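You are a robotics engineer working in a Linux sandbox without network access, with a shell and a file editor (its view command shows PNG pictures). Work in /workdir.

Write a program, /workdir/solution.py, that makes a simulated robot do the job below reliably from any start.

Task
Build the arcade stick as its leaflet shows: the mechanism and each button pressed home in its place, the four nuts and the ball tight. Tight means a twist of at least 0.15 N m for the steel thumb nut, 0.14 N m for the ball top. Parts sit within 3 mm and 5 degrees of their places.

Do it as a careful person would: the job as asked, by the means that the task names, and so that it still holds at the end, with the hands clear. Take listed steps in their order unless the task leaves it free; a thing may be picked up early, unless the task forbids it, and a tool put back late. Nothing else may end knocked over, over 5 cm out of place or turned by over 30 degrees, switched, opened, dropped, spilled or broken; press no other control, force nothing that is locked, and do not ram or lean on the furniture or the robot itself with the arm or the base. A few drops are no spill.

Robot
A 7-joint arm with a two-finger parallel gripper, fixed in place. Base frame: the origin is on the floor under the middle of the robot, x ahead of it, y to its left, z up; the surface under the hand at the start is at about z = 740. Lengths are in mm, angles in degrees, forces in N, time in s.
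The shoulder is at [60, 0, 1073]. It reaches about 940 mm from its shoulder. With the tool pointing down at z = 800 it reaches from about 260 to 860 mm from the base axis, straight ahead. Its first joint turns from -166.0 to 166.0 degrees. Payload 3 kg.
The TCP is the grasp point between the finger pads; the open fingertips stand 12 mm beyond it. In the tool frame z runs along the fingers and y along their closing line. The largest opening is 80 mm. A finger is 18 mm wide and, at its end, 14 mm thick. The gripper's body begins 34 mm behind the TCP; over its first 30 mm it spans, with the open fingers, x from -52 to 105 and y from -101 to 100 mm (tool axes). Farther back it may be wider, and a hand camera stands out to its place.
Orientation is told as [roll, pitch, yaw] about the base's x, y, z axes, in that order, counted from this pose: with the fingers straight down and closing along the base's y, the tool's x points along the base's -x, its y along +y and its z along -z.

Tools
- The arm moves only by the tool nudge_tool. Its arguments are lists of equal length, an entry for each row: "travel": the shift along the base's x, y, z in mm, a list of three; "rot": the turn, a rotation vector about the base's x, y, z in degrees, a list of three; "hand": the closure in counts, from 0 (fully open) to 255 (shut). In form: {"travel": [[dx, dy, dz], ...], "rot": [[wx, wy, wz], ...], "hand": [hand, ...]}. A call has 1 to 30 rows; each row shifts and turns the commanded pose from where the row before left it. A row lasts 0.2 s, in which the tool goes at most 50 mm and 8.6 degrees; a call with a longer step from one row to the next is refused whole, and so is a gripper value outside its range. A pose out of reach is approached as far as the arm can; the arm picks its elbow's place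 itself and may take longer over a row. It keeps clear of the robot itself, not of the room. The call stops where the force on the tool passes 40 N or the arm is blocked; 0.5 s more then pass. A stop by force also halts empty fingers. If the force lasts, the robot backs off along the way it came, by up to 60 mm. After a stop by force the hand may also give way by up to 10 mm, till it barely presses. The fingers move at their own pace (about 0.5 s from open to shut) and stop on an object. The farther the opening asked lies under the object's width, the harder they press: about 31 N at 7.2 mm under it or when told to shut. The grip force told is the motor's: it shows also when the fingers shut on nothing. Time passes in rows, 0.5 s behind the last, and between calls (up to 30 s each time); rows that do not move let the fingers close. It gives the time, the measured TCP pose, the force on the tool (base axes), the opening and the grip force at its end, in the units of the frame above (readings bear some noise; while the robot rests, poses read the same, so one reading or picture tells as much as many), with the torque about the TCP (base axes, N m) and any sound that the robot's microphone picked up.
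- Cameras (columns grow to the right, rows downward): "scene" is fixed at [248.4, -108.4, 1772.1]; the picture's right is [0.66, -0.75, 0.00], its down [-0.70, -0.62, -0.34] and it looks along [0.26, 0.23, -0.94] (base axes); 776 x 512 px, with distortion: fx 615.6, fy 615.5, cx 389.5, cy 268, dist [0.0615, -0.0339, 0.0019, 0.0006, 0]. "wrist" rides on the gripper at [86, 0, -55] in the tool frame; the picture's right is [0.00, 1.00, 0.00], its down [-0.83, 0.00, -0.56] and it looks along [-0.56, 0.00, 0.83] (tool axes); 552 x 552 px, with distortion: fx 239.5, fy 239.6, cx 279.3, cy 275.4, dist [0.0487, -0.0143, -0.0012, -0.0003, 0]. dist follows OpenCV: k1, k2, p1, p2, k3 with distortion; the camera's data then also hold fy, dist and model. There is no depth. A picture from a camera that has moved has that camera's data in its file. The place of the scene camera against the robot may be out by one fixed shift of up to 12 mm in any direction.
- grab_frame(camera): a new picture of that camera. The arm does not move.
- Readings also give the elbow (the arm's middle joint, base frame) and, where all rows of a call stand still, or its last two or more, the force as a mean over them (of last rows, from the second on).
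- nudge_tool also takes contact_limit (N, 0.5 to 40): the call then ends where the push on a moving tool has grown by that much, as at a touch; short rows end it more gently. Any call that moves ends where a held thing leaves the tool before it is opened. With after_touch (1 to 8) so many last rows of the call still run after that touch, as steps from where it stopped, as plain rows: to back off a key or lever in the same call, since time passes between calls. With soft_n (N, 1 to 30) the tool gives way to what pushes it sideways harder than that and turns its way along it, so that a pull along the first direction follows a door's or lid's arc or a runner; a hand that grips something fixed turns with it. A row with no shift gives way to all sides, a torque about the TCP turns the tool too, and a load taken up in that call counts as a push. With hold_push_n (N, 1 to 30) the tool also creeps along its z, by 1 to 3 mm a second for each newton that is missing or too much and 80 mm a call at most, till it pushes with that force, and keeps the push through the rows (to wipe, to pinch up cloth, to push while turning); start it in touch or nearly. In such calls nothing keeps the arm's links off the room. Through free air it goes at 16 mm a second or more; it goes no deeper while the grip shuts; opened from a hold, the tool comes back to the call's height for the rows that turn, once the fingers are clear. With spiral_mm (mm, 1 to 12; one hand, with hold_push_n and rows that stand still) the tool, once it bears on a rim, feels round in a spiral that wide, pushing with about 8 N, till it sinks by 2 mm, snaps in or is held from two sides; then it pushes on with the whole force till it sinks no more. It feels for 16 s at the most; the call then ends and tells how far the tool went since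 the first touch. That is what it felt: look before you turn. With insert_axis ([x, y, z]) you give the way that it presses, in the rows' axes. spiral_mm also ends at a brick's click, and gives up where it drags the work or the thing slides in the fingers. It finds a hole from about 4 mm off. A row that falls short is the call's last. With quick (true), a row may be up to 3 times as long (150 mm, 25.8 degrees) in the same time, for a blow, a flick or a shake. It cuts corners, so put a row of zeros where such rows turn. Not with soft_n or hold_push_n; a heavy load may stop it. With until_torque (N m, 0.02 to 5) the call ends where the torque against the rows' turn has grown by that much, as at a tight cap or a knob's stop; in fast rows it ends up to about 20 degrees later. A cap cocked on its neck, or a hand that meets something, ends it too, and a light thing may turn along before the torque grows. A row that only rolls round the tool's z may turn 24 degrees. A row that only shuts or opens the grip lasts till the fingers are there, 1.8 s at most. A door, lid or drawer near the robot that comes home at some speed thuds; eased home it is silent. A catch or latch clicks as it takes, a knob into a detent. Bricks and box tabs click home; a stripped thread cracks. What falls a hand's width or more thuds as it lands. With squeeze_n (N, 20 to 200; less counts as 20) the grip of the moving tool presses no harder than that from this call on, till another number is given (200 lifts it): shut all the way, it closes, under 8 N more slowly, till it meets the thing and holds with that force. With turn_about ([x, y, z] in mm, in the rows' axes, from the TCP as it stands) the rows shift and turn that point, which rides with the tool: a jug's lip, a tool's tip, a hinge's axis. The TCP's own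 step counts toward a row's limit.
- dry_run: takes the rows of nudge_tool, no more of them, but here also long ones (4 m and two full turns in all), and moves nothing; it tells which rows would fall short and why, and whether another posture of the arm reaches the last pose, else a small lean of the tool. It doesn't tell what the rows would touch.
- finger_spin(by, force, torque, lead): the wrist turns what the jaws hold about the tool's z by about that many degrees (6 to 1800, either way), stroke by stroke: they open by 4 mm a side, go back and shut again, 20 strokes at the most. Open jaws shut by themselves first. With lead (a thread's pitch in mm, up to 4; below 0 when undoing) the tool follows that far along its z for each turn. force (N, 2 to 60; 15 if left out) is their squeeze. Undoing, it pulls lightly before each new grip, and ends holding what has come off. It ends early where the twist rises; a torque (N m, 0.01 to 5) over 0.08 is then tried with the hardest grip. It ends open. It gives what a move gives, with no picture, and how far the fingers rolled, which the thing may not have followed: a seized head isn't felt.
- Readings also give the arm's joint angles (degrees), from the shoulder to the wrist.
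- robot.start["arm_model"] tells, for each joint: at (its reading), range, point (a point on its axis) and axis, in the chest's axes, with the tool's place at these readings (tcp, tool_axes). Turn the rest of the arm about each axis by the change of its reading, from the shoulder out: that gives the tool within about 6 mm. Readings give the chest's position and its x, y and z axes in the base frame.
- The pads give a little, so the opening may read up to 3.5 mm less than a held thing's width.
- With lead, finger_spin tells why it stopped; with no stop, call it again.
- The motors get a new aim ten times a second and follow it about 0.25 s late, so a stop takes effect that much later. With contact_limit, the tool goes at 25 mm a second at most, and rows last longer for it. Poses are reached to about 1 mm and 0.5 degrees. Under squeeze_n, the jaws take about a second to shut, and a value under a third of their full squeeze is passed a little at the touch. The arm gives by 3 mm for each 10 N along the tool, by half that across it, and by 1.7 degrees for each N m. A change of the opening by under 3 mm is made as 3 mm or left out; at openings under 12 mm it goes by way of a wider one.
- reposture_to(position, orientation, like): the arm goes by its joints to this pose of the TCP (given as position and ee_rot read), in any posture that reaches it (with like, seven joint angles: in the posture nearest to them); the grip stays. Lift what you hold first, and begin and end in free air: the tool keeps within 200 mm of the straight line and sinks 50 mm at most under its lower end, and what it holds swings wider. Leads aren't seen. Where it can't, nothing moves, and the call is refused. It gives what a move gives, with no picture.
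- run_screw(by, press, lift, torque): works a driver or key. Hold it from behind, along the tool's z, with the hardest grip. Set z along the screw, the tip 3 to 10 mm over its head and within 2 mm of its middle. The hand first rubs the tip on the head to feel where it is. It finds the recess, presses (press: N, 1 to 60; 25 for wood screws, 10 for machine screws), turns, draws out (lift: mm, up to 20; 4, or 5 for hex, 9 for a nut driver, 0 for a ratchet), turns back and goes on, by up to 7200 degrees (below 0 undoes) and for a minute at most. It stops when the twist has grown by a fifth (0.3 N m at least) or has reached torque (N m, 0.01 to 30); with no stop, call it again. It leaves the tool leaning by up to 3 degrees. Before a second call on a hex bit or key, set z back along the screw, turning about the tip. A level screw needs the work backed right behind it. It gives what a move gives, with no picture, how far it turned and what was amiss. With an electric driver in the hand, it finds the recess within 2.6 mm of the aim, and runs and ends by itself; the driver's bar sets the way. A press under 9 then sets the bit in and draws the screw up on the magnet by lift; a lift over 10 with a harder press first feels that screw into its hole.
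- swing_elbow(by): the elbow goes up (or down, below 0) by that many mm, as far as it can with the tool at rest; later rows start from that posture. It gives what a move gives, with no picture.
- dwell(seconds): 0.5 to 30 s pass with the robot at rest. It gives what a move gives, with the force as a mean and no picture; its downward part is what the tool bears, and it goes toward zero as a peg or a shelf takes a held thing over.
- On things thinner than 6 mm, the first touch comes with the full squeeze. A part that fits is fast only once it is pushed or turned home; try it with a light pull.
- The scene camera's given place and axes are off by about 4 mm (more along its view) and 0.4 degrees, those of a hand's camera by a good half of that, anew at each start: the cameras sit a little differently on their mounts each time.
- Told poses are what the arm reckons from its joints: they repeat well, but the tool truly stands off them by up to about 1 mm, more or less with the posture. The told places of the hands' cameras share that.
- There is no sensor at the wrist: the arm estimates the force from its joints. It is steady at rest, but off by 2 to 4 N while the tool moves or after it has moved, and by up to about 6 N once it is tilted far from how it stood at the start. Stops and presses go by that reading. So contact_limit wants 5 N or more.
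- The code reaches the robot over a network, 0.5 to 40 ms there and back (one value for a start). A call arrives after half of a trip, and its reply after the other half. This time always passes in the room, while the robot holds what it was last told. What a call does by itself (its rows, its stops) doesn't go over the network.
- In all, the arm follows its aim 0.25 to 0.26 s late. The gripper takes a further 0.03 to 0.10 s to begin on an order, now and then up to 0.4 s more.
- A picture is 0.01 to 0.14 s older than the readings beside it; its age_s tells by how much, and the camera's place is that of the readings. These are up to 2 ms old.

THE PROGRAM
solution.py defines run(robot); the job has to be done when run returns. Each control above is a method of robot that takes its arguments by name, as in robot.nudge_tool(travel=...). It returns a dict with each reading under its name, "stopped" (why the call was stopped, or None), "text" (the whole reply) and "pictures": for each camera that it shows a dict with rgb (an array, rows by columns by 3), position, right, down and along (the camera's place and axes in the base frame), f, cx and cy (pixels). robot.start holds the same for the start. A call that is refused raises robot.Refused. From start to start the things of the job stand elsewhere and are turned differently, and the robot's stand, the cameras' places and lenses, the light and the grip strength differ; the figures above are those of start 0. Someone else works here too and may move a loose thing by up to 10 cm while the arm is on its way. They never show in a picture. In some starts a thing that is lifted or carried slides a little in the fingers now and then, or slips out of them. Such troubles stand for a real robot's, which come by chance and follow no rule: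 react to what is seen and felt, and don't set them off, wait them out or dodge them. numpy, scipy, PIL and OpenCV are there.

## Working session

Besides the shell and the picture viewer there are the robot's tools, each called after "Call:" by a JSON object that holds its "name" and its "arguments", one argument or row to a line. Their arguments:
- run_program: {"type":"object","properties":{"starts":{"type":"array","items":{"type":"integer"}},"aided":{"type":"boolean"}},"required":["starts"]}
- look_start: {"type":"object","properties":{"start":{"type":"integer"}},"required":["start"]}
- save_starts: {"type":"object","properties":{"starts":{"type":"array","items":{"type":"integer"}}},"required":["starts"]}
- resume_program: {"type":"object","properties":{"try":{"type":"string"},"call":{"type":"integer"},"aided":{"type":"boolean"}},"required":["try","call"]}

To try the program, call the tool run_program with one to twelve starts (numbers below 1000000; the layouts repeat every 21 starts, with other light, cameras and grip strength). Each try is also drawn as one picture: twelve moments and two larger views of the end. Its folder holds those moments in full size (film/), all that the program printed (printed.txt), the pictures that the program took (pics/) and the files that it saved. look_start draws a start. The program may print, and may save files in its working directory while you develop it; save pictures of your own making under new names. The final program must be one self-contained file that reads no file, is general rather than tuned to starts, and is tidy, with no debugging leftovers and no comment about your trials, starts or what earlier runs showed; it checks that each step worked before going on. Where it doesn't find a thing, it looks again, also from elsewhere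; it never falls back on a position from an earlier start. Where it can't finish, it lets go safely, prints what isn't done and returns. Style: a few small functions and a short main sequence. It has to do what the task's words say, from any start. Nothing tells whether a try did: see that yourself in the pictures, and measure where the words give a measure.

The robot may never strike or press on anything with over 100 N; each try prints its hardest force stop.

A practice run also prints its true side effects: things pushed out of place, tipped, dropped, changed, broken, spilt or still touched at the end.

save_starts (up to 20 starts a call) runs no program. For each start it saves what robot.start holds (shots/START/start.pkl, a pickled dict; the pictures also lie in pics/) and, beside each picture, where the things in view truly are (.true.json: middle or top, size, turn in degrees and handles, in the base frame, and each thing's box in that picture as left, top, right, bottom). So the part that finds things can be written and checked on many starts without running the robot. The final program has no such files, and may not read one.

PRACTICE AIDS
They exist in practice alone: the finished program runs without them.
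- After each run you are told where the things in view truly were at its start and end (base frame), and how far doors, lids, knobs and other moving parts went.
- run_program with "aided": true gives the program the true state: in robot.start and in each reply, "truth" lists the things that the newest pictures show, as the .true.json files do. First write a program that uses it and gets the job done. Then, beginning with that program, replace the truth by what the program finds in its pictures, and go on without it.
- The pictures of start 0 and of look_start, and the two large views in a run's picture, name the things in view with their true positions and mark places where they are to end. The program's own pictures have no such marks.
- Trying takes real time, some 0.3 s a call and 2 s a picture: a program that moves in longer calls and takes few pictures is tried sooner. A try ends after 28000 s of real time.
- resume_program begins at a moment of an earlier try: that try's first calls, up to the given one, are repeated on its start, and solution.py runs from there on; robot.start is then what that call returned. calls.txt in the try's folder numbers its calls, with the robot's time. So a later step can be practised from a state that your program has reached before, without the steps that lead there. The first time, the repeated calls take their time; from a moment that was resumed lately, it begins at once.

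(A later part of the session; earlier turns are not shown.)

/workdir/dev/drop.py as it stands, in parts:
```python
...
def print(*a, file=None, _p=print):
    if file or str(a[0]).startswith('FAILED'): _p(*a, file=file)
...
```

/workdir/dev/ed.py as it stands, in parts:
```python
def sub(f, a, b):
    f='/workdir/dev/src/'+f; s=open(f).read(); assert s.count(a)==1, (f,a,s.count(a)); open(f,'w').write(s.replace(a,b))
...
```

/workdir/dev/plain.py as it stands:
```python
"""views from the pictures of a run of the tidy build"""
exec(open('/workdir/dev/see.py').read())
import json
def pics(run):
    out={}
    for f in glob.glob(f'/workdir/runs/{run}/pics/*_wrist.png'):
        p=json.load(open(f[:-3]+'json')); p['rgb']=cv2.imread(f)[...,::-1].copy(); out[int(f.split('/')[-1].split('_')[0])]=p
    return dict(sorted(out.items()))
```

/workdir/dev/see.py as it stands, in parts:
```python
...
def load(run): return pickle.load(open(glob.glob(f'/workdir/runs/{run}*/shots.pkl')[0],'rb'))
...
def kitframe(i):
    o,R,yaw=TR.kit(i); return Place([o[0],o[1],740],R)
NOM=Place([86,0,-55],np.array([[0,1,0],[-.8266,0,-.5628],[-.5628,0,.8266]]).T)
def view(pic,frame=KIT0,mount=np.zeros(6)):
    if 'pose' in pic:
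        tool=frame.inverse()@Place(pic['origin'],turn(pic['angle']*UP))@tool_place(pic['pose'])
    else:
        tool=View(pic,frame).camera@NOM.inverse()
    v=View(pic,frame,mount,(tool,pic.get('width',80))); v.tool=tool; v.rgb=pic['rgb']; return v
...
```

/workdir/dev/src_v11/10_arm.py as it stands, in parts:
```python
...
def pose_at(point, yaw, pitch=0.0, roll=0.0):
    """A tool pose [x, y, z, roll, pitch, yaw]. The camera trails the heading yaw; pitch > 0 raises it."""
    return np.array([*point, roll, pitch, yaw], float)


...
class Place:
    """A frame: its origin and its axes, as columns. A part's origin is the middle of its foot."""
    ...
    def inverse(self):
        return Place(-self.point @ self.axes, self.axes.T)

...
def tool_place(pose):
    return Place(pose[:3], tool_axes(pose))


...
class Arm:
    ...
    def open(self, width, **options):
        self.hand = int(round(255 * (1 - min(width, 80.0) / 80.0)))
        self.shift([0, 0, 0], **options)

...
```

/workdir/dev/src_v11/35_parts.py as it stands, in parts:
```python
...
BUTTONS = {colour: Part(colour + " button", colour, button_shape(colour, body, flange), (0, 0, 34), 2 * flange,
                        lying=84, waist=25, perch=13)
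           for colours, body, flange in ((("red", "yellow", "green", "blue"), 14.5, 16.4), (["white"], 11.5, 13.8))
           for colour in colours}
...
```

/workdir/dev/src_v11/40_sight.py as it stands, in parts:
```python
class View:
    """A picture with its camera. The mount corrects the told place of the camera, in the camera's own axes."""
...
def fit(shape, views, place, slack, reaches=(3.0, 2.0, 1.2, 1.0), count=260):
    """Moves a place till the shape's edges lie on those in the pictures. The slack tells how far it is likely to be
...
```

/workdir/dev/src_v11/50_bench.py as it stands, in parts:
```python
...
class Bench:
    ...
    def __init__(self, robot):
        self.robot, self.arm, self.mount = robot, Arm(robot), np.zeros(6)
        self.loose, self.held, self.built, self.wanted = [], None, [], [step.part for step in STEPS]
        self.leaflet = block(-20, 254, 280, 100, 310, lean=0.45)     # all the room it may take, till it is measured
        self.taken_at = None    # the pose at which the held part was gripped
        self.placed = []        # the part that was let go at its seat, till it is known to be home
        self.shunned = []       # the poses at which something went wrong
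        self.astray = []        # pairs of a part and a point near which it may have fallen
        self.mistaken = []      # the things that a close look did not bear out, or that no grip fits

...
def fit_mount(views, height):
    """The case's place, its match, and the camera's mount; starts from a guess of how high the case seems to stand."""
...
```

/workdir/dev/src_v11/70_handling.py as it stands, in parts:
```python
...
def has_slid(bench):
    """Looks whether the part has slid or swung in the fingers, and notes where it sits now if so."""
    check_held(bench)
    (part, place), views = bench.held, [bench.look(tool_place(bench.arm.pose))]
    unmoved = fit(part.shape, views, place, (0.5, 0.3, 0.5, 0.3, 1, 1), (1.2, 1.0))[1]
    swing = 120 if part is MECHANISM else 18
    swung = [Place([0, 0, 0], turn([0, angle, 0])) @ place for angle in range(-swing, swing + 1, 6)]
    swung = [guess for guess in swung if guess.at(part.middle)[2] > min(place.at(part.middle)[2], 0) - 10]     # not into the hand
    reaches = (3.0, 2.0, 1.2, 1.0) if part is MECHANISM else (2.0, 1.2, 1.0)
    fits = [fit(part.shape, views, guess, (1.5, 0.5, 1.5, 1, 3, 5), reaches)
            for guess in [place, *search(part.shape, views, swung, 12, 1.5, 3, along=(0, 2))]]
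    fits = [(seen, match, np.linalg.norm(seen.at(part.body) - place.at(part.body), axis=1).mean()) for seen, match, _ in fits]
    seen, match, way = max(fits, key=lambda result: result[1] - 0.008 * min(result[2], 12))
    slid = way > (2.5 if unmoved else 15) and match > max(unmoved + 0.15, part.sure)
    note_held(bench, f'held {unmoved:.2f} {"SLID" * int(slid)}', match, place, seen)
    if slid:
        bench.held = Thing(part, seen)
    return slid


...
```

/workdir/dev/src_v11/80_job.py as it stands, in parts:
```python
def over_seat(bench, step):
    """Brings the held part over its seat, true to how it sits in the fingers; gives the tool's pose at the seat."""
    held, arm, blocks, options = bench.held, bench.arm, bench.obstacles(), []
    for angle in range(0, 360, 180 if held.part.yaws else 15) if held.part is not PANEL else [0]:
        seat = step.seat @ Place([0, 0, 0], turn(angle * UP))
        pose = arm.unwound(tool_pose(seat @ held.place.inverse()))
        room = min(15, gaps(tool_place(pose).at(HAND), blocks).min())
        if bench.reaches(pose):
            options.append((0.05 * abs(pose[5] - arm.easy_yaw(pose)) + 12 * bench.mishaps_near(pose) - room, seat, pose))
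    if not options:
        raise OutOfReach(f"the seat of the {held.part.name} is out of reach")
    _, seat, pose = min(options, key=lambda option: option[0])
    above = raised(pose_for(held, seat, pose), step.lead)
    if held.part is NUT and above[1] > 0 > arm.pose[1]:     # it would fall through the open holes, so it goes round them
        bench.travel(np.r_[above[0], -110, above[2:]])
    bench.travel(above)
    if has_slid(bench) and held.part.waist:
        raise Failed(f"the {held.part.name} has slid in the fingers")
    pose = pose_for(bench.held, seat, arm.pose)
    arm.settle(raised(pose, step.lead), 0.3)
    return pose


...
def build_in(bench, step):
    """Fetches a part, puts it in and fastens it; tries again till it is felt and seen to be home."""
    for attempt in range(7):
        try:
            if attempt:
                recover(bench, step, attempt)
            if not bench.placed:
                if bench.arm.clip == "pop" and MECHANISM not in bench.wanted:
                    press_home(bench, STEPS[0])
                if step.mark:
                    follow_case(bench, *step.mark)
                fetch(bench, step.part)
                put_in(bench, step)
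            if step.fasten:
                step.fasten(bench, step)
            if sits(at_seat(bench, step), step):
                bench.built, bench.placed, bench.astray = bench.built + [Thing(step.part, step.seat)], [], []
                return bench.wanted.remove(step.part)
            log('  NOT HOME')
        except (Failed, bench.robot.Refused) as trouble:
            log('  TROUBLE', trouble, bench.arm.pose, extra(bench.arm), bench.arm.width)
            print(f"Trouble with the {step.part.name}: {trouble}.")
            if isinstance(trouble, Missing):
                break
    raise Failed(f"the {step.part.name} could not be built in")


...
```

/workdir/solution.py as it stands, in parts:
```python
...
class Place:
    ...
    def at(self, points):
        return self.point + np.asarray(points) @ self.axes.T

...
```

View /tmp/m.png

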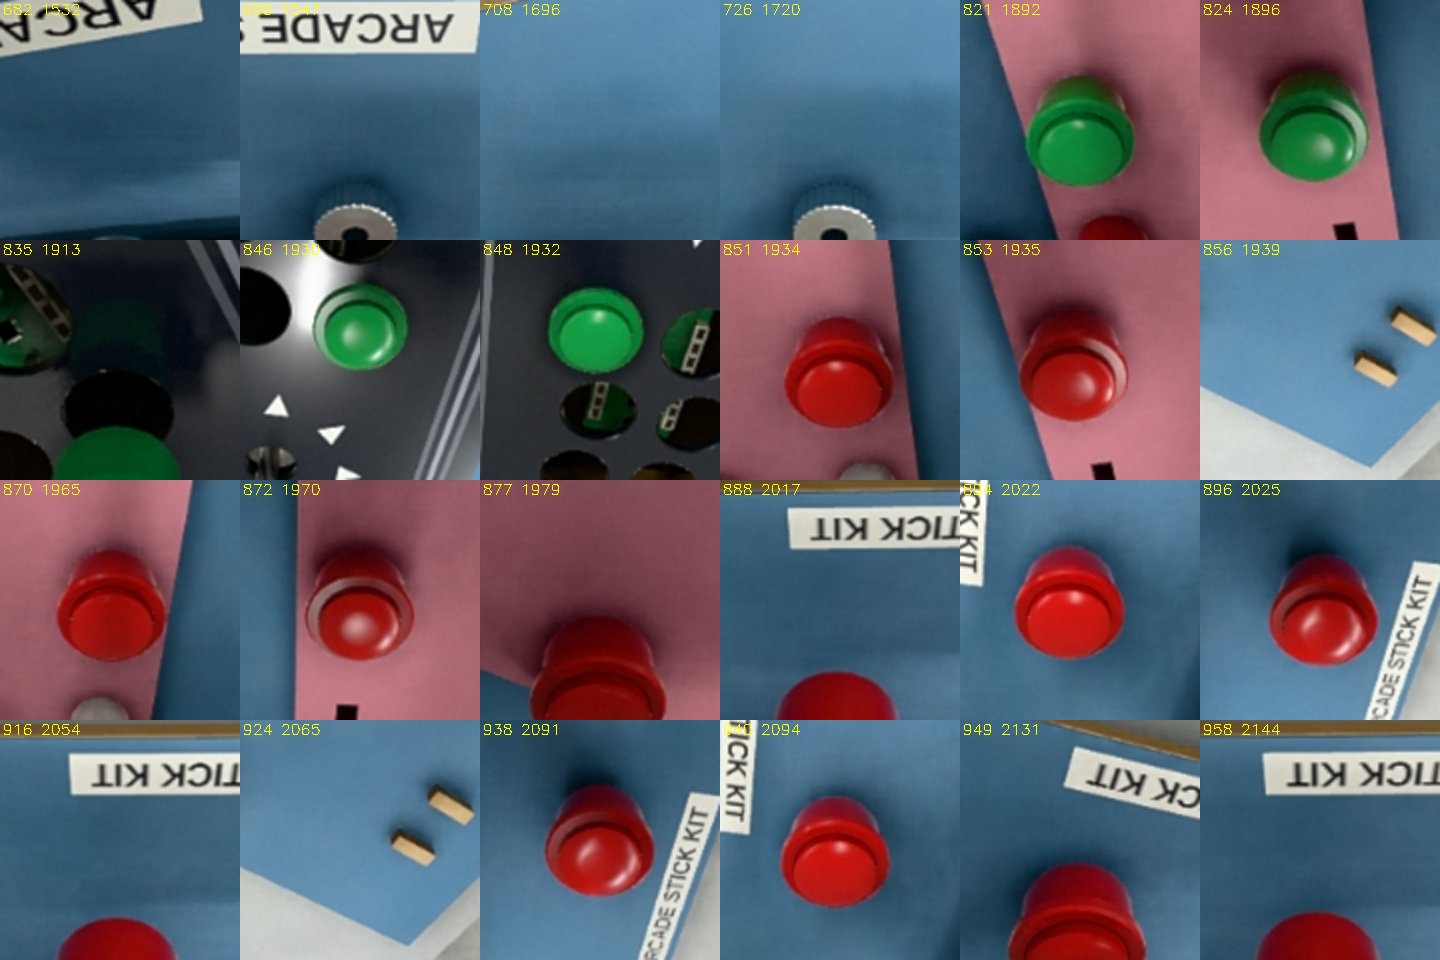

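```bash
cd /workdir; cat > /tmp/h.py <<'E'
exec(open('/workdir/dev/plain.py').read())
ims=[]
for run,lo,cap in (('053_start119',830,15),('053_start117',600,3)):
    P=pics(run); k=0
    for n,p in P.items():
        if n<lo: continue
        im=p['rgb']; r=im[345:375,265:295].reshape(-1,3).mean(0); side=im[370:385,215:228].reshape(-1,3).mean(0)
        if (r[0]>2.2*r[1] and r[0]>2.2*r[2] or r[1]>2*r[0] and r[1]>1.4*r[2]) and k<cap:
            c=cv2.resize(im[290:450,200:360,::-1],None,fx=1.5,fy=1.5,interpolation=cv2.INTER_CUBIC); cv2.putText(c,f'{run[-3:]} {n} z{p["position"][2]:.0f}',(2,14),0,0.5,(0,255,255),1); ims.append(c); k+=1
while len(ims)%6: ims.append(ims[0]*0)
cv2.imwrite('/tmp/m.png',np.vstack([np.hstack(ims[i:i+6]) for i in range(0,len(ims),6)]))
E
python3 /tmp/h.py; sed -n 850,893p runs/053_start119/calls.txt | tr '\n' ';'
```

```text
850 1932.9 s nudge_tool;851 1933.6 s nudge_tool;852 1934.3 s nudge_tool;853 1935.2 s nudge_tool;854 1936.5 s nudge_tool;855 1939.0 s nudge_tool;856 1939.0 s grab_frame;857 1941.0 s nudge_tool;858 1943.4 s nudge_tool;859 1944.7 s nudge_tool;860 1944.7 s grab_frame;861 1948.8 s nudge_tool;862 1949.7 s nudge_tool;863 1951.0 s nudge_tool;864 1954.9 s nudge_tool;865 1957.5 s reposture_to;866 1957.5 s grab_frame;867 1962.5 s reposture_to;868 1962.5 s grab_frame;869 1964.9 s nudge_tool;870 1965.0 s grab_frame;871 1970.0 s reposture_to;872 1970.1 s grab_frame;873 1972.8 s nudge_tool;874 1973.9 s reposture_to;875 1973.9 s grab_frame;876 1978.9 s reposture_to;877 1978.9 s grab_frame;878 2002.6 s nudge_tool;879 2003.7 s reposture_to;880 2005.2 s nudge_tool;881 2005.2 s grab_frame;882 2010.0 s reposture_to;883 2010.1 s grab_frame;884 2011.6 s nudge_tool;885 2012.3 s nudge_tool;886 2015.2 s reposture_to;887 2016.0 s nudge_tool;888 2016.7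 s nudge_tool;889 2017.4 s nudge_tool;890 2018.1 s nudge_tool;891 2018.8 s nudge_tool;892 2018.8 s grab_frame;893 2020.6 s nudge_tool;
```

View /tmp/m.png

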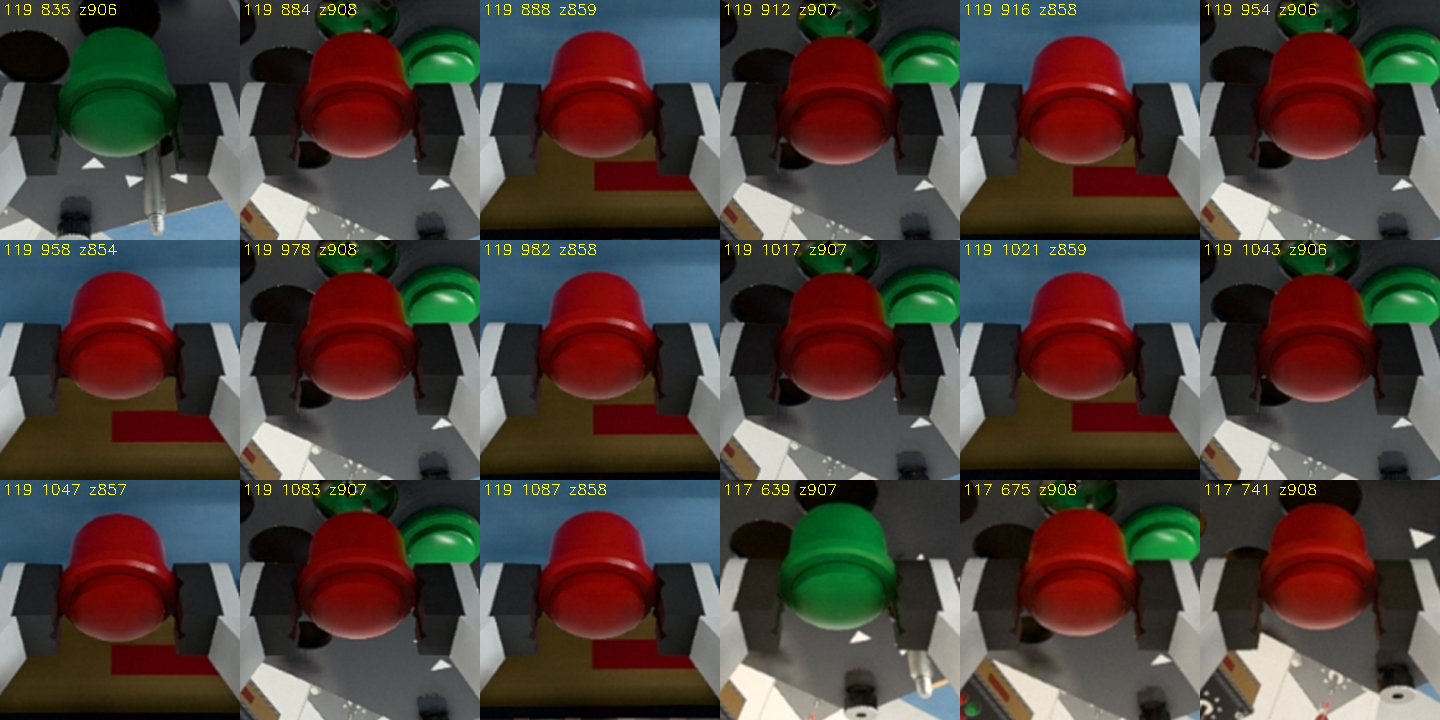

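```bash
cd /workdir; grep -n "mount" dev/src/*.py | cut -c1-190; grep -n "def measure_kit" -A32 dev/src/50_bench.py; grep -n "^BUTTONS" -A4 dev/src/35_parts.py; cat > /tmp/h2.py <<'E'
exec(open('/workdir/dev/plain.py').read())
part=BUTTONS['red']
for run,ns in (('053_start119',(884,912,954,978,1017,1043,1083)),('053_start117',(675,741))):
    for n in ns:
        f=glob.glob(f'/workdir/runs/{run}/pics/{n:03d}_wrist.png')[0]; p=json.load(open(f[:-3]+'json')); p['rgb']=cv2.imread(f)[...,::-1].copy()
        tool=View(p,Place([0,0,0])).camera@NOM.inverse()
        v=[View(p,tool,np.zeros(6),(Place([0,0,0]),part.width-1))]
        place=tool_place(pose_at(part.grip,0)).inverse()
        un=fit(part.shape,v,place,(0.5,0.3,0.5,0.3,1,1),(1.2,1.0))[1]
        seen,m,_=fit(part.shape,v,place,(1.5,0.5,1.5,1,3,5),(2.0,1.2,1.0))
        print(run,n,round(un,2),round(m,2),seen.at(part.grip)-place.at(part.grip),round(180-seen.tilt,1),round(np.linalg.norm(seen.at(part.body)-place.at(part.body),axis=1).mean(),1))
E
timeout 100 python3 /tmp/h2.py
```

```text
dev/src/40_sight.py:4:    """A picture with its camera. The mount corrects the told place of the camera, in the camera's own axes."""
dev/src/40_sight.py:6:    def __init__(self, picture, frame, mount=np.zeros(6), hand=None):
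dev/src/40_sight.py:9:        self.set_mount(mount)
dev/src/40_sight.py:20:    def set_mount(self, mount):
dev/src/40_sight.py:21:        self.camera = self.told @ Place(mount[:3], turn(mount[3:]))
dev/src/40_sight.py:40:    def project(self, points, mount=None):
dev/src/40_sight.py:41:        camera = self.camera if mount is None else self.camera @ Place(mount[:3], turn(mount[3:]))
dev/src/40_sight.py:117:    out: shifts, turns, and six more numbers to correct the mount too. Gives place, match (0 to 1) and mount."""
dev/src/50_bench.py:10:        self.robot, self.arm, self.mount = robot, Arm(robot), np.zeros(6)
dev/src/50_bench.py:21:        return View(picture, self.arm.table @ frame, self.mount, (frame.inverse() @ tool, self.arm.width))
dev/src/50_bench.py:161:def fit_mount(views, height):
dev/src/50_bench.py:162:    """The case's place, its match, and the camera's mount; starts from a guess of how high the case seems to stand."""
dev/src/50_bench.py:164:        view.set_mount(np.zeros(6))
dev/src/50_bench.py:167:    mount = np.r_[np.mean([(place.point - point) @ view.camera.axes for point, view in zip(seen, views)], axis=0), 0, 0, 0]
dev/src/50_bench.py:170:            view.set_mount(mount)
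dev/src/50_bench.py:172:        mount = mount + change
dev/src/50_bench.py:173:    return place, match, mount
dev/src/50_bench.py:199:    place, match, mount = max((fit_mount(views, height) for height in range(-9, 10, 3)), key=lambda result: result[1])
dev/src/50_bench.py:200:    log('mount match', round(match, 2))
dev/src/50_bench.py:203:    bench.mount = mount
186:def measure_kit(bench):
187-    """Lays the frame exactly on the case, and learns from the case's rim how the hand's camera sits."""
188-    for yaw in (90, 30, 150):
189-        views = bench.look_from([bench.viewpoint(np.zeros(3), yaw, 250)])
190-        place, = search(CASE, views, [Place([0, 0, 0], turn(angle * UP)) for angle in range(-8, 9)], 72, 4)
191-        place, match, _ = fit(CASE, views, place, (9, 9, 0, 0, 0, 3))
192-        if match > 0.5:
193-            bench.lay_frame(place)
194-            break
195-    else:
196-        raise Failed("the case is not to be seen")
197-    yaws = bench.arm.easy_yaw(np.zeros(3)) // 90 * 90 + np.array([-90, 0, 90, 180])
198-    views = bench.look_from([bench.viewpoint(np.zeros(3), yaw, 125 if yaw % 180 else 195) for yaw in yaws])
199-    place, match, mount = max((fit_mount(views, height) for height in range(-9, 10, 3)), key=lambda result: result[1])
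200-    log('mount match', round(match, 2))
201-    if match < 0.6:
202-        raise Failed("the case could not be measured")
203-    bench.mount = mount
204-    measure_leaflet(bench, views, place)
205-    bench.lay_frame(place)
206-
207-
208-def follow_case(bench, shape, place):
209-    """Shifts the frame after the case, which creeps as it is worked on, by a look at something fixed to it."""
210-    radius = np.hypot(*shape.edges[:, :2].T).max()
211-    views = bench.look_round(place.at(UP * shape.edges[:, 2].mean()), 45 + 0.6 * radius)
212-    seen, = search(shape, views, [Place(rise * UP) @ place for rise in (-1, 0, 1)], 8, 0.8)
213-    seen, match, _ = fit(shape, views, seen, (1.5, 1.5, 1, 0, 0, 0.7 * (radius > 50)))
214-    log('  follow', round(match, 2), seen.point - place.point, round(wrap(seen.yaw - place.yaw), 2))
215-    if match > 0.68:
216-        bench.lay_frame(seen @ place.inverse())
128:BUTTONS = {colour: Part(colour + " button", colour, button_shape(colour, body, flange), (0, 0, 34), 2 * flange,
129-                        lying=84, waist=25, perch=13)
130-           for colours, body, flange in ((("red", "yellow", "green", "blue"), 14.5, 16.4), (["white"], 11.5, 13.8))
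131-           for colour in colours}
132-SLEEVE = Part("shaft sleeve", "black", lathe((0, 0, "black"), (6.5, 0, "black"), (6.5, 40, "black"), (0, 40, None)),
053_start119 884 0.7 0.81 [-2.62 -0.64  1.88] 0.7 3.2
053_start119 912 0.7 0.83 [-2.98 -0.54  0.26] 0.6 3.0
053_start119 954 0.76 0.81 [-2.24 -0.61  1.33] 0.3 2.6
053_start119 978 0.76 0.8 [-2.24 -0.48  1.18] 1.1 2.5
053_start119 1017 0.76 0.82 [-2.57 -0.61  1.38] 0.6 2.9
053_start119 1043 0.71 0.83 [-2.58 -0.58  0.7 ] 0.9 2.6
053_start119 1083 0.77 0.79 [-2.07 -0.53  1.16] 1.1 2.3
053_start117 675 0.76 0.79 [-1.52 -0.38  1.85] 0.6 2.4
053_start117 741 0.64 0.78 [-2.1  -0.39  2.63] 7.7 3.0
```

```bash
cd /workdir; sed -n 161,173p dev/src/50_bench.py; cat > /tmp/h3.py <<'E'
exec(open('/workdir/dev/plain.py').read())
part=BUTTONS['red']
def pic(run,n):
    f=glob.glob(f'/workdir/runs/{run}/pics/{n:03d}_wrist.png')[0]; p=json.load(open(f[:-3]+'json')); p['rgb']=cv2.imread(f)[...,::-1].copy(); return p
for run,lay,ns in (('053_start119',14,(884,888,912,954,978,1017,1043,1083)),('053_start117',12,(675,741))):
    K=kitframe(lay); nums=sorted(int(f.split('/')[-1].split('_')[0]) for f in glob.glob(f'/workdir/runs/{run}/pics/*_wrist.png'))[:10]
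    vs=[(n,view(pic(run,n),K)) for n in nums]; print([(n,round(v.tool.point[2])) for n,v in vs])
    vs=[v for n,v in vs if 110<v.tool.point[2]<225 and np.hypot(*v.tool.point[:2])<110][:4]
    res=[fit_mount(vs,h) for h in range(-9,10,3)]
    for pl,m,mo in res: print('  ',round(m,3),pl.point,mo)
    mount=max(res,key=lambda r:r[1])[2]
    for n in ns:
        p=pic(run,n); tool=View(p,Place([0,0,0])).camera@NOM.inverse()
        v=[View(p,tool,mount,(Place([0,0,0]),part.width-1))]
        place=tool_place(pose_at(part.grip,0)).inverse()
        un=fit(part.shape,v,place,(0.5,0.3,0.5,0.3,1,1),(1.2,1.0))[1]
        seen,m,_=fit(part.shape,v,place,(1.5,0.5,1.5,1,3,5),(2.0,1.2,1.0))
        print(run,n,round(un,2),round(m,2),seen.at(part.grip)-place.at(part.grip),round(180-seen.tilt,1),round(np.linalg.norm(seen.at(part.body)-place.at(part.body),axis=1).mean(),1))
E
timeout 150 python3 /tmp/h3.py
```

```text
def fit_mount(views, height):
    """The case's place, its match, and the camera's mount; starts from a guess of how high the case seems to stand."""
    for view in views:
        view.set_mount(np.zeros(6))
    seen = np.array([search(CASE, [view], [Place(height * UP)], 18, 1.5)[0].point for view in views])
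    place = Place(seen.mean(0) * [1, 1, 0])
    mount = np.r_[np.mean([(place.point - point) @ view.camera.axes for point, view in zip(seen, views)], axis=0), 0, 0, 0]
    for reach in (3.0, 2.0, 1.2, 1.0, 1.0):
        for view in views:
            view.set_mount(mount)
        place, match, change = fit(CASE, views, place, (5, 5, 0, 0, 0, 2, 3, 3, 3, 0.5, 0.5, 0.5), (reach,))
        mount = mount + change
    return place, match, mount
[(0, 277), (3, 277), (8, 250), (13, 195), (16, 125), (20, 196), (24, 125), (28, 231), (31, 231), (33, 231)]
   0.714 [-5.67  0.76  0.  ] [ -2.57   2.73 -10.91   0.09  -0.21  -0.07]
   0.749 [-5.09 -1.81  0.  ] [ 1.2   0.27 -6.19 -0.08  0.03 -0.03]
   0.909 [-0.69  0.67  0.  ] [-1.59  1.26 -1.18  0.43  0.48  0.52]
   0.909 [-0.7   0.67  0.  ] [-1.58  1.28 -1.18  0.43  0.48  0.52]
   0.91 [-0.69  0.67  0.  ] [-1.52  1.27 -1.18  0.43  0.48  0.46]
   0.741 [-5.27  0.76  0.  ] [ 2.29 -4.5   1.94 -1.48 -0.12 -0.07]
   0.476 [2.94 0.2  0.  ] [ 3.85 -1.37  7.97  0.27  0.54  0.61]
053_start119 884 0.62 0.81 [-2.92 -1.23  1.05] 1.2 3.2
053_start119 888 0.61 0.81 [-3.45 -1.45  1.7 ] 0.4 4.2
053_start119 912 0.58 0.62 [ 0.38 -1.04 -1.77] 3.1 2.2
053_start119 954 0.69 0.8 [-2.29 -1.44  0.34] 0.9 2.6
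053_start119 978 0.61 0.82 [-2.34 -1.29  0.25] 1.3 2.6
053_start119 1017 0.61 0.82 [-2.65 -1.4   0.41] 0.9 2.9
053_start119 1043 0.59 0.81 [-2.83 -1.5  -0.12] 1.2 3.0
053_start119 1083 0.67 0.81 [-2.24 -1.36  0.31] 1.3 2.5
[(0, 273), (3, 273), (8, 249), (13, 196), (16, 125), (20, 196), (24, 125), (28, 229), (31, 230), (33, 229)]
   0.749 [-4.46  0.27  0.  ] [ -2.83   8.48 -10.03   1.06  -0.14  -0.2 ]
   0.963 [0.31 0.41 0.  ] [ 1.14  0.53 -1.82 -0.15 -0.05 -0.27]
   0.963 [0.31 0.41 0.  ] [ 1.18  0.53 -1.82 -0.15 -0.07 -0.24]
   0.963 [0.31 0.41 0.  ] [ 1.21  0.53 -1.82 -0.15 -0.08 -0.22]
   0.855 [0.25 0.22 0.  ] [-0.26  2.26 -0.73  0.11  0.16  0.31]
   0.536 [5.15 2.53 0.  ] [-2.49  5.36  5.54  1.    0.63  0.55]
   0.547 [7.48 4.83 0.  ] [ 0.79 -0.83  9.88 -0.06 -0.02 -0.05]
053_start117 675 0.77 0.79 [-1.16  0.66 -0.11] 0.5 1.3
053_start117 741 0.8 0.82 [-0.7  0.6  1.4] 0.7 1.6
```

```bash
cd /workdir; python3 - <<'E'
import sys; sys.path.insert(0,'dev')
from ed import *
sub('50_bench.py','''        self.placed = []        # the part that was let go''','''        self.regrips = 0        # how often the part now wanted was seen to have slid in the fingers
        self.placed = []        # the part that was let go''')
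sub('70_handling.py','''    """Looks whether the part has slid or swung in the fingers, and notes where it sits now if so."""''',
'''    """Looks whether the part has slid or swung in the fingers, and notes where it sits now if so. A small shift that
    shows again after a fresh grip is put down to the camera."""''')
sub('70_handling.py','''way > (2.5 if unmoved else 15)''','''way > (2.5 + min(bench.regrips, 3) if unmoved else 15)''')
sub('80_job.py','''    if has_slid(bench) and held.part.waist:
''','''    if has_slid(bench) and held.part.waist:
        bench.regrips += 1
''')
sub('80_job.py','''    for attempt in range(7):
''','''    bench.regrips = 0
    for attempt in range(7):
''')
E
python3 dev/final.py; python3 -m py_compile solution.py && cp solution.py dev/solution_054.py; diff dev/solution_053.py solution.py
```

```text
1776 lines; longest 130
undefined set()
743a744
>         self.regrips = 0        # how often the part now wanted was seen to have slid in the fingers
1346c1347,1348
<     """Looks whether the part has slid or swung in the fingers, and notes where it sits now if so."""
---
>     """Looks whether the part has slid or swung in the fingers, and notes where it sits now if so. A small shift that
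>     shows again after a fresh grip is put down to the camera."""
1358c1360
<     slid = way > (2.5 if unmoved else 15) and match > max(unmoved + 0.15, part.sure)
---
>     slid = way > (2.5 + min(bench.regrips, 3) if unmoved else 15) and match > max(unmoved + 0.15, part.sure)
1491a1494
>         bench.regrips += 1
1734a1738
>     bench.regrips = 0
```

Call:
{"name": "run_program", "arguments": {
  "starts": [119,130,135,140]
}}

```text
start 119: the program ran to its end; ended at 2242 s after 1069 calls; force stops 1, the hardest at 40 N; side effects: none; picture: runs/054_start119/film.png
truly, at the start (base frame, mm): encoder board middle [64.0, 707.0, 769.0], turned -45.0 degrees; control panel middle [211.0, 803.0, 777.0], turned -45.0 degrees; shaft sleeve middle [695.0, 226.0, 760.0], turned -141.0 degrees; dust washer middle [509.0, 297.0, 764.0], turned -45.0 degrees; joystick mechanism middle [183.0, 570.0, 775.0], turned -111.0 degrees; ball top middle [527.0, 183.0, 767.0], turned -20.0 degrees; steel thumb nut middle [238.0, 526.0, 756.0], turned -45.0 degrees; steel thumb nut middle [301.0, 508.0, 756.0], turned 74.0 degrees; steel thumb nut middle [333.0, 473.0, 756.0], turned 46.0 degrees; steel thumb nut middle [377.0, 415.0, 756.0], turned 46.0 degrees; arcade button middle [623.0, 334.0, 770.0], turned -45.0 degrees; arcade button middle [594.0, 552.0, 768.0], turned -88.0 degrees; arcade button middle [588.0, 289.0, 768.0], turned -122.0 degrees; arcade button middle [578.0, 380.0, 770.0], turned -45.0 degrees; arcade button middle [624.0, 426.0, 770.0], turned -45.0 degrees; arcade button middle [375.0, 332.0, 768.0], turned -1.0 degrees
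truly, at the end (base frame, mm): control panel middle [400.0, 572.0, 805.0], turned -45.0 degrees; shaft sleeve middle [348.0, 617.0, 815.0], turned -99.0 degrees; dust washer middle [348.0, 617.0, 808.0], turned -75.0 degrees; ball top middle [347.0, 618.0, 853.0], turned 25.0 degrees; steel thumb nut middle [368.0, 703.0, 812.0], turned 124.0 degrees; steel thumb nut middle [267.0, 603.0, 812.0], turned -99.0 degrees; steel thumb nut middle [431.0, 439.0, 812.0], turned -155.0 degrees; steel thumb nut middle [532.0, 539.0, 812.0], turned -156.0 degrees; arcade button middle [411.0, 575.0, 799.0], turned -15.0 degrees; arcade button middle [439.0, 495.0, 799.0], turned -30.0 degrees; arcade button middle [468.0, 524.0, 799.0], turned -106.0 degrees; arcade button middle [383.0, 546.0, 799.0], turned -14.0 degrees; arcade button middle [415.0, 525.0, 799.0], turned -30.0 degrees; arcade button middle [444.0, 553.0, 799.0], turned -1.0 degrees; start button middle [441.0, 613.0, 799.0], turned 0.0 degrees; start button middle [468.0, 586.0, 799.0], turned -30.0 degrees
Trouble with the yellow button: the yellow button has slid in the fingers.
The arcade stick is built.

start 130: the program ran to its end; ended at 2398 s after 1124 calls; force stops 0; side effects: none; picture: runs/054_start130/film.png
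truly, at the start (base frame, mm): encoder board middle [134.0, 707.0, 769.0], turned -45.0 degrees; control panel middle [282.0, 803.0, 777.0], turned -45.0 degrees; shaft sleeve middle [651.0, 156.0, 771.0], turned 19.0 degrees; dust washer middle [580.0, 297.0, 764.0], turned -45.0 degrees; joystick mechanism middle [166.0, 592.0, 775.0], turned -136.0 degrees; ball top middle [677.0, 245.0, 767.0], turned 26.0 degrees; steel thumb nut middle [325.0, 556.0, 756.0], turned -165.0 degrees; steel thumb nut middle [348.0, 486.0, 756.0], turned -45.0 degrees; steel thumb nut middle [380.0, 461.0, 756.0], turned 51.0 degrees; steel thumb nut middle [436.0, 423.0, 756.0], turned -123.0 degrees; arcade button middle [694.0, 334.0, 770.0], turned -45.0 degrees; arcade button middle [781.0, 442.0, 768.0], turned -148.0 degrees; arcade button middle [786.0, 336.0, 770.0], turned -45.0 degrees; arcade button middle [648.0, 380.0, 770.0], turned -45.0 degrees; arcade button middle [695.0, 426.0, 770.0], turned -45.0 degrees; arcade button middle [779.0, 165.0, 757.0], turned -146.0 degrees
truly, at the end (base frame, mm): control panel middle [470.0, 569.0, 805.0], turned -46.0 degrees; shaft sleeve middle [418.0, 616.0, 815.0], turned 63.0 degrees; dust washer middle [418.0, 616.0, 808.0], turned 31.0 degrees; ball top middle [418.0, 616.0, 853.0], turned 71.0 degrees; steel thumb nut middle [439.0, 701.0, 812.0], turned -21.0 degrees; steel thumb nut middle [338.0, 602.0, 812.0], turned 133.0 degrees; steel thumb nut middle [501.0, 437.0, 812.0], turned -133.0 degrees; steel thumb nut middle [602.0, 537.0, 812.0], turned 34.0 degrees; arcade button middle [481.0, 572.0, 799.0], turned -29.0 degrees; arcade button middle [509.0, 492.0, 799.0], turned -43.0 degrees; arcade button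 middle [537.0, 520.0, 799.0], turned -45.0 degrees; arcade button middle [453.0, 544.0, 799.0], turned -30.0 degrees; arcade button middle [485.0, 522.0, 799.0], turned -29.0 degrees; arcade button middle [514.0, 550.0, 799.0], turned -1.0 degrees; start button middle [512.0, 609.0, 799.0], turned 1.0 degrees; start button middle [538.0, 582.0, 799.0], turned -93.0 degrees
The arcade stick is built.

start 135: the program ran to its end; ended at 2169 s after 1024 calls; force stops 0; side effects: none; picture: runs/054_start135/film.png
truly, at the start (base frame, mm): encoder board middle [28.0, 672.0, 769.0], turned -45.0 degrees; control panel middle [176.0, 767.0, 777.0], turned -45.0 degrees; shaft sleeve middle [594.0, 180.0, 771.0], turned 63.0 degrees; dust washer middle [474.0, 262.0, 764.0], turned -45.0 degrees; joystick mechanism middle [132.0, 612.0, 775.0], turned 40.0 degrees; ball top middle [484.0, 190.0, 767.0], turned 126.0 degrees; steel thumb nut middle [202.0, 532.0, 756.0], turned 35.0 degrees; steel thumb nut middle [274.0, 443.0, 756.0], turned -52.0 degrees; steel thumb nut middle [349.0, 363.0, 756.0], turned -49.0 degrees; steel thumb nut middle [332.0, 404.0, 756.0], turned 84.0 degrees; arcade button middle [588.0, 299.0, 770.0], turned -45.0 degrees; arcade button middle [395.0, 679.0, 768.0], turned 40.0 degrees; arcade button middle [680.0, 301.0, 770.0], turned -45.0 degrees; arcade button middle [537.0, 273.0, 768.0], turned -66.0 degrees; arcade button middle [589.0, 391.0, 770.0], turned -45.0 degrees; arcade button middle [477.0, 351.0, 768.0], turned 169.0 degrees
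truly, at the end (base frame, mm): control panel middle [363.0, 535.0, 805.0], turned -45.0 degrees; shaft sleeve middle [311.0, 581.0, 815.0], turned 109.0 degrees; dust washer middle [311.0, 580.0, 808.0], turned -15.0 degrees; ball top middle [311.0, 581.0, 853.0], turned 172.0 degrees; steel thumb nut middle [231.0, 566.0, 812.0], turned -144.0 degrees; steel thumb nut middle [495.0, 503.0, 812.0], turned 101.0 degrees; steel thumb nut middle [331.0, 667.0, 812.0], turned 121.0 degrees; steel thumb nut middle [395.0, 402.0, 812.0], turned -124.0 degrees; arcade button middle [374.0, 538.0, 799.0], turned -15.0 degrees; arcade button middle [407.0, 517.0, 799.0], turned 85.0 degrees; arcade button middle [431.0, 487.0, 799.0], turned -30.0 degrees; arcade button middle [346.0, 509.0, 799.0], turned -21.0 degrees; arcade button middle [379.0, 488.0, 799.0], turned -30.0 degrees; arcade button middle [403.0, 459.0, 799.0], turned 154.0 degrees; start button middle [404.0, 576.0, 799.0], turned 0.0 degrees; start button middle [431.0, 549.0, 799.0], turned -15.0 degrees
The arcade stick is built.

start 140: the program ran to its end; ended at 2615 s after 1209 calls; force stops 0; side effects: none; picture: runs/054_start140/film.png
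truly, at the start (base frame, mm): encoder board middle [64.0, 707.0, 769.0], turned -45.0 degrees; control panel middle [211.0, 803.0, 777.0], turned -45.0 degrees; shaft sleeve middle [695.0, 226.0, 760.0], turned -141.0 degrees; dust washer middle [509.0, 297.0, 764.0], turned -45.0 degrees; joystick mechanism middle [183.0, 570.0, 775.0], turned -111.0 degrees; ball top middle [527.0, 183.0, 767.0], turned -20.0 degrees; steel thumb nut middle [238.0, 526.0, 756.0], turned -45.0 degrees; steel thumb nut middle [301.0, 508.0, 756.0], turned 74.0 degrees; steel thumb nut middle [333.0, 473.0, 756.0], turned 46.0 degrees; steel thumb nut middle [377.0, 415.0, 756.0], turned 46.0 degrees; arcade button middle [623.0, 334.0, 770.0], turned -45.0 degrees; arcade button middle [594.0, 552.0, 768.0], turned -89.0 degrees; arcade button middle [588.0, 289.0, 768.0], turned -122.0 degrees; arcade button middle [578.0, 380.0, 770.0], turned -45.0 degrees; arcade button middle [624.0, 426.0, 770.0], turned -45.0 degrees; arcade button middle [375.0, 332.0, 768.0], turned -1.0 degrees
truly, at the end (base frame, mm): control panel middle [398.0, 570.0, 805.0], turned -45.0 degrees; shaft sleeve middle [347.0, 617.0, 815.0], turned -96.0 degrees; dust washer middle [347.0, 617.0, 808.0], turned 30.0 degrees; ball top middle [347.0, 617.0, 853.0], turned 25.0 degrees; steel thumb nut middle [267.0, 602.0, 812.0], turned 156.0 degrees; steel thumb nut middle [368.0, 702.0, 812.0], turned -126.0 degrees; steel thumb nut middle [430.0, 437.0, 812.0], turned -162.0 degrees; steel thumb nut middle [531.0, 538.0, 812.0], turned -145.0 degrees; arcade button middle [410.0, 573.0, 799.0], turned -15.0 degrees; arcade button middle [442.0, 551.0, 799.0], turned -44.0 degrees; arcade button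 middle [466.0, 521.0, 799.0], turned -106.0 degrees; arcade button middle [381.0, 545.0, 799.0], turned -15.0 degrees; arcade button middle [414.0, 523.0, 799.0], turned -30.0 degrees; arcade button middle [437.0, 493.0, 799.0], turned -1.0 degrees; start button middle [440.0, 611.0, 799.0], turned 22.0 degrees; start button middle [466.0, 584.0, 799.0], turned -7.0 degrees
Trouble with the thumb nut: a move was stopped: stopped in row 4: the held thing left the tool; the commanded pose is now the measured one.
The arcade stick is built.
```

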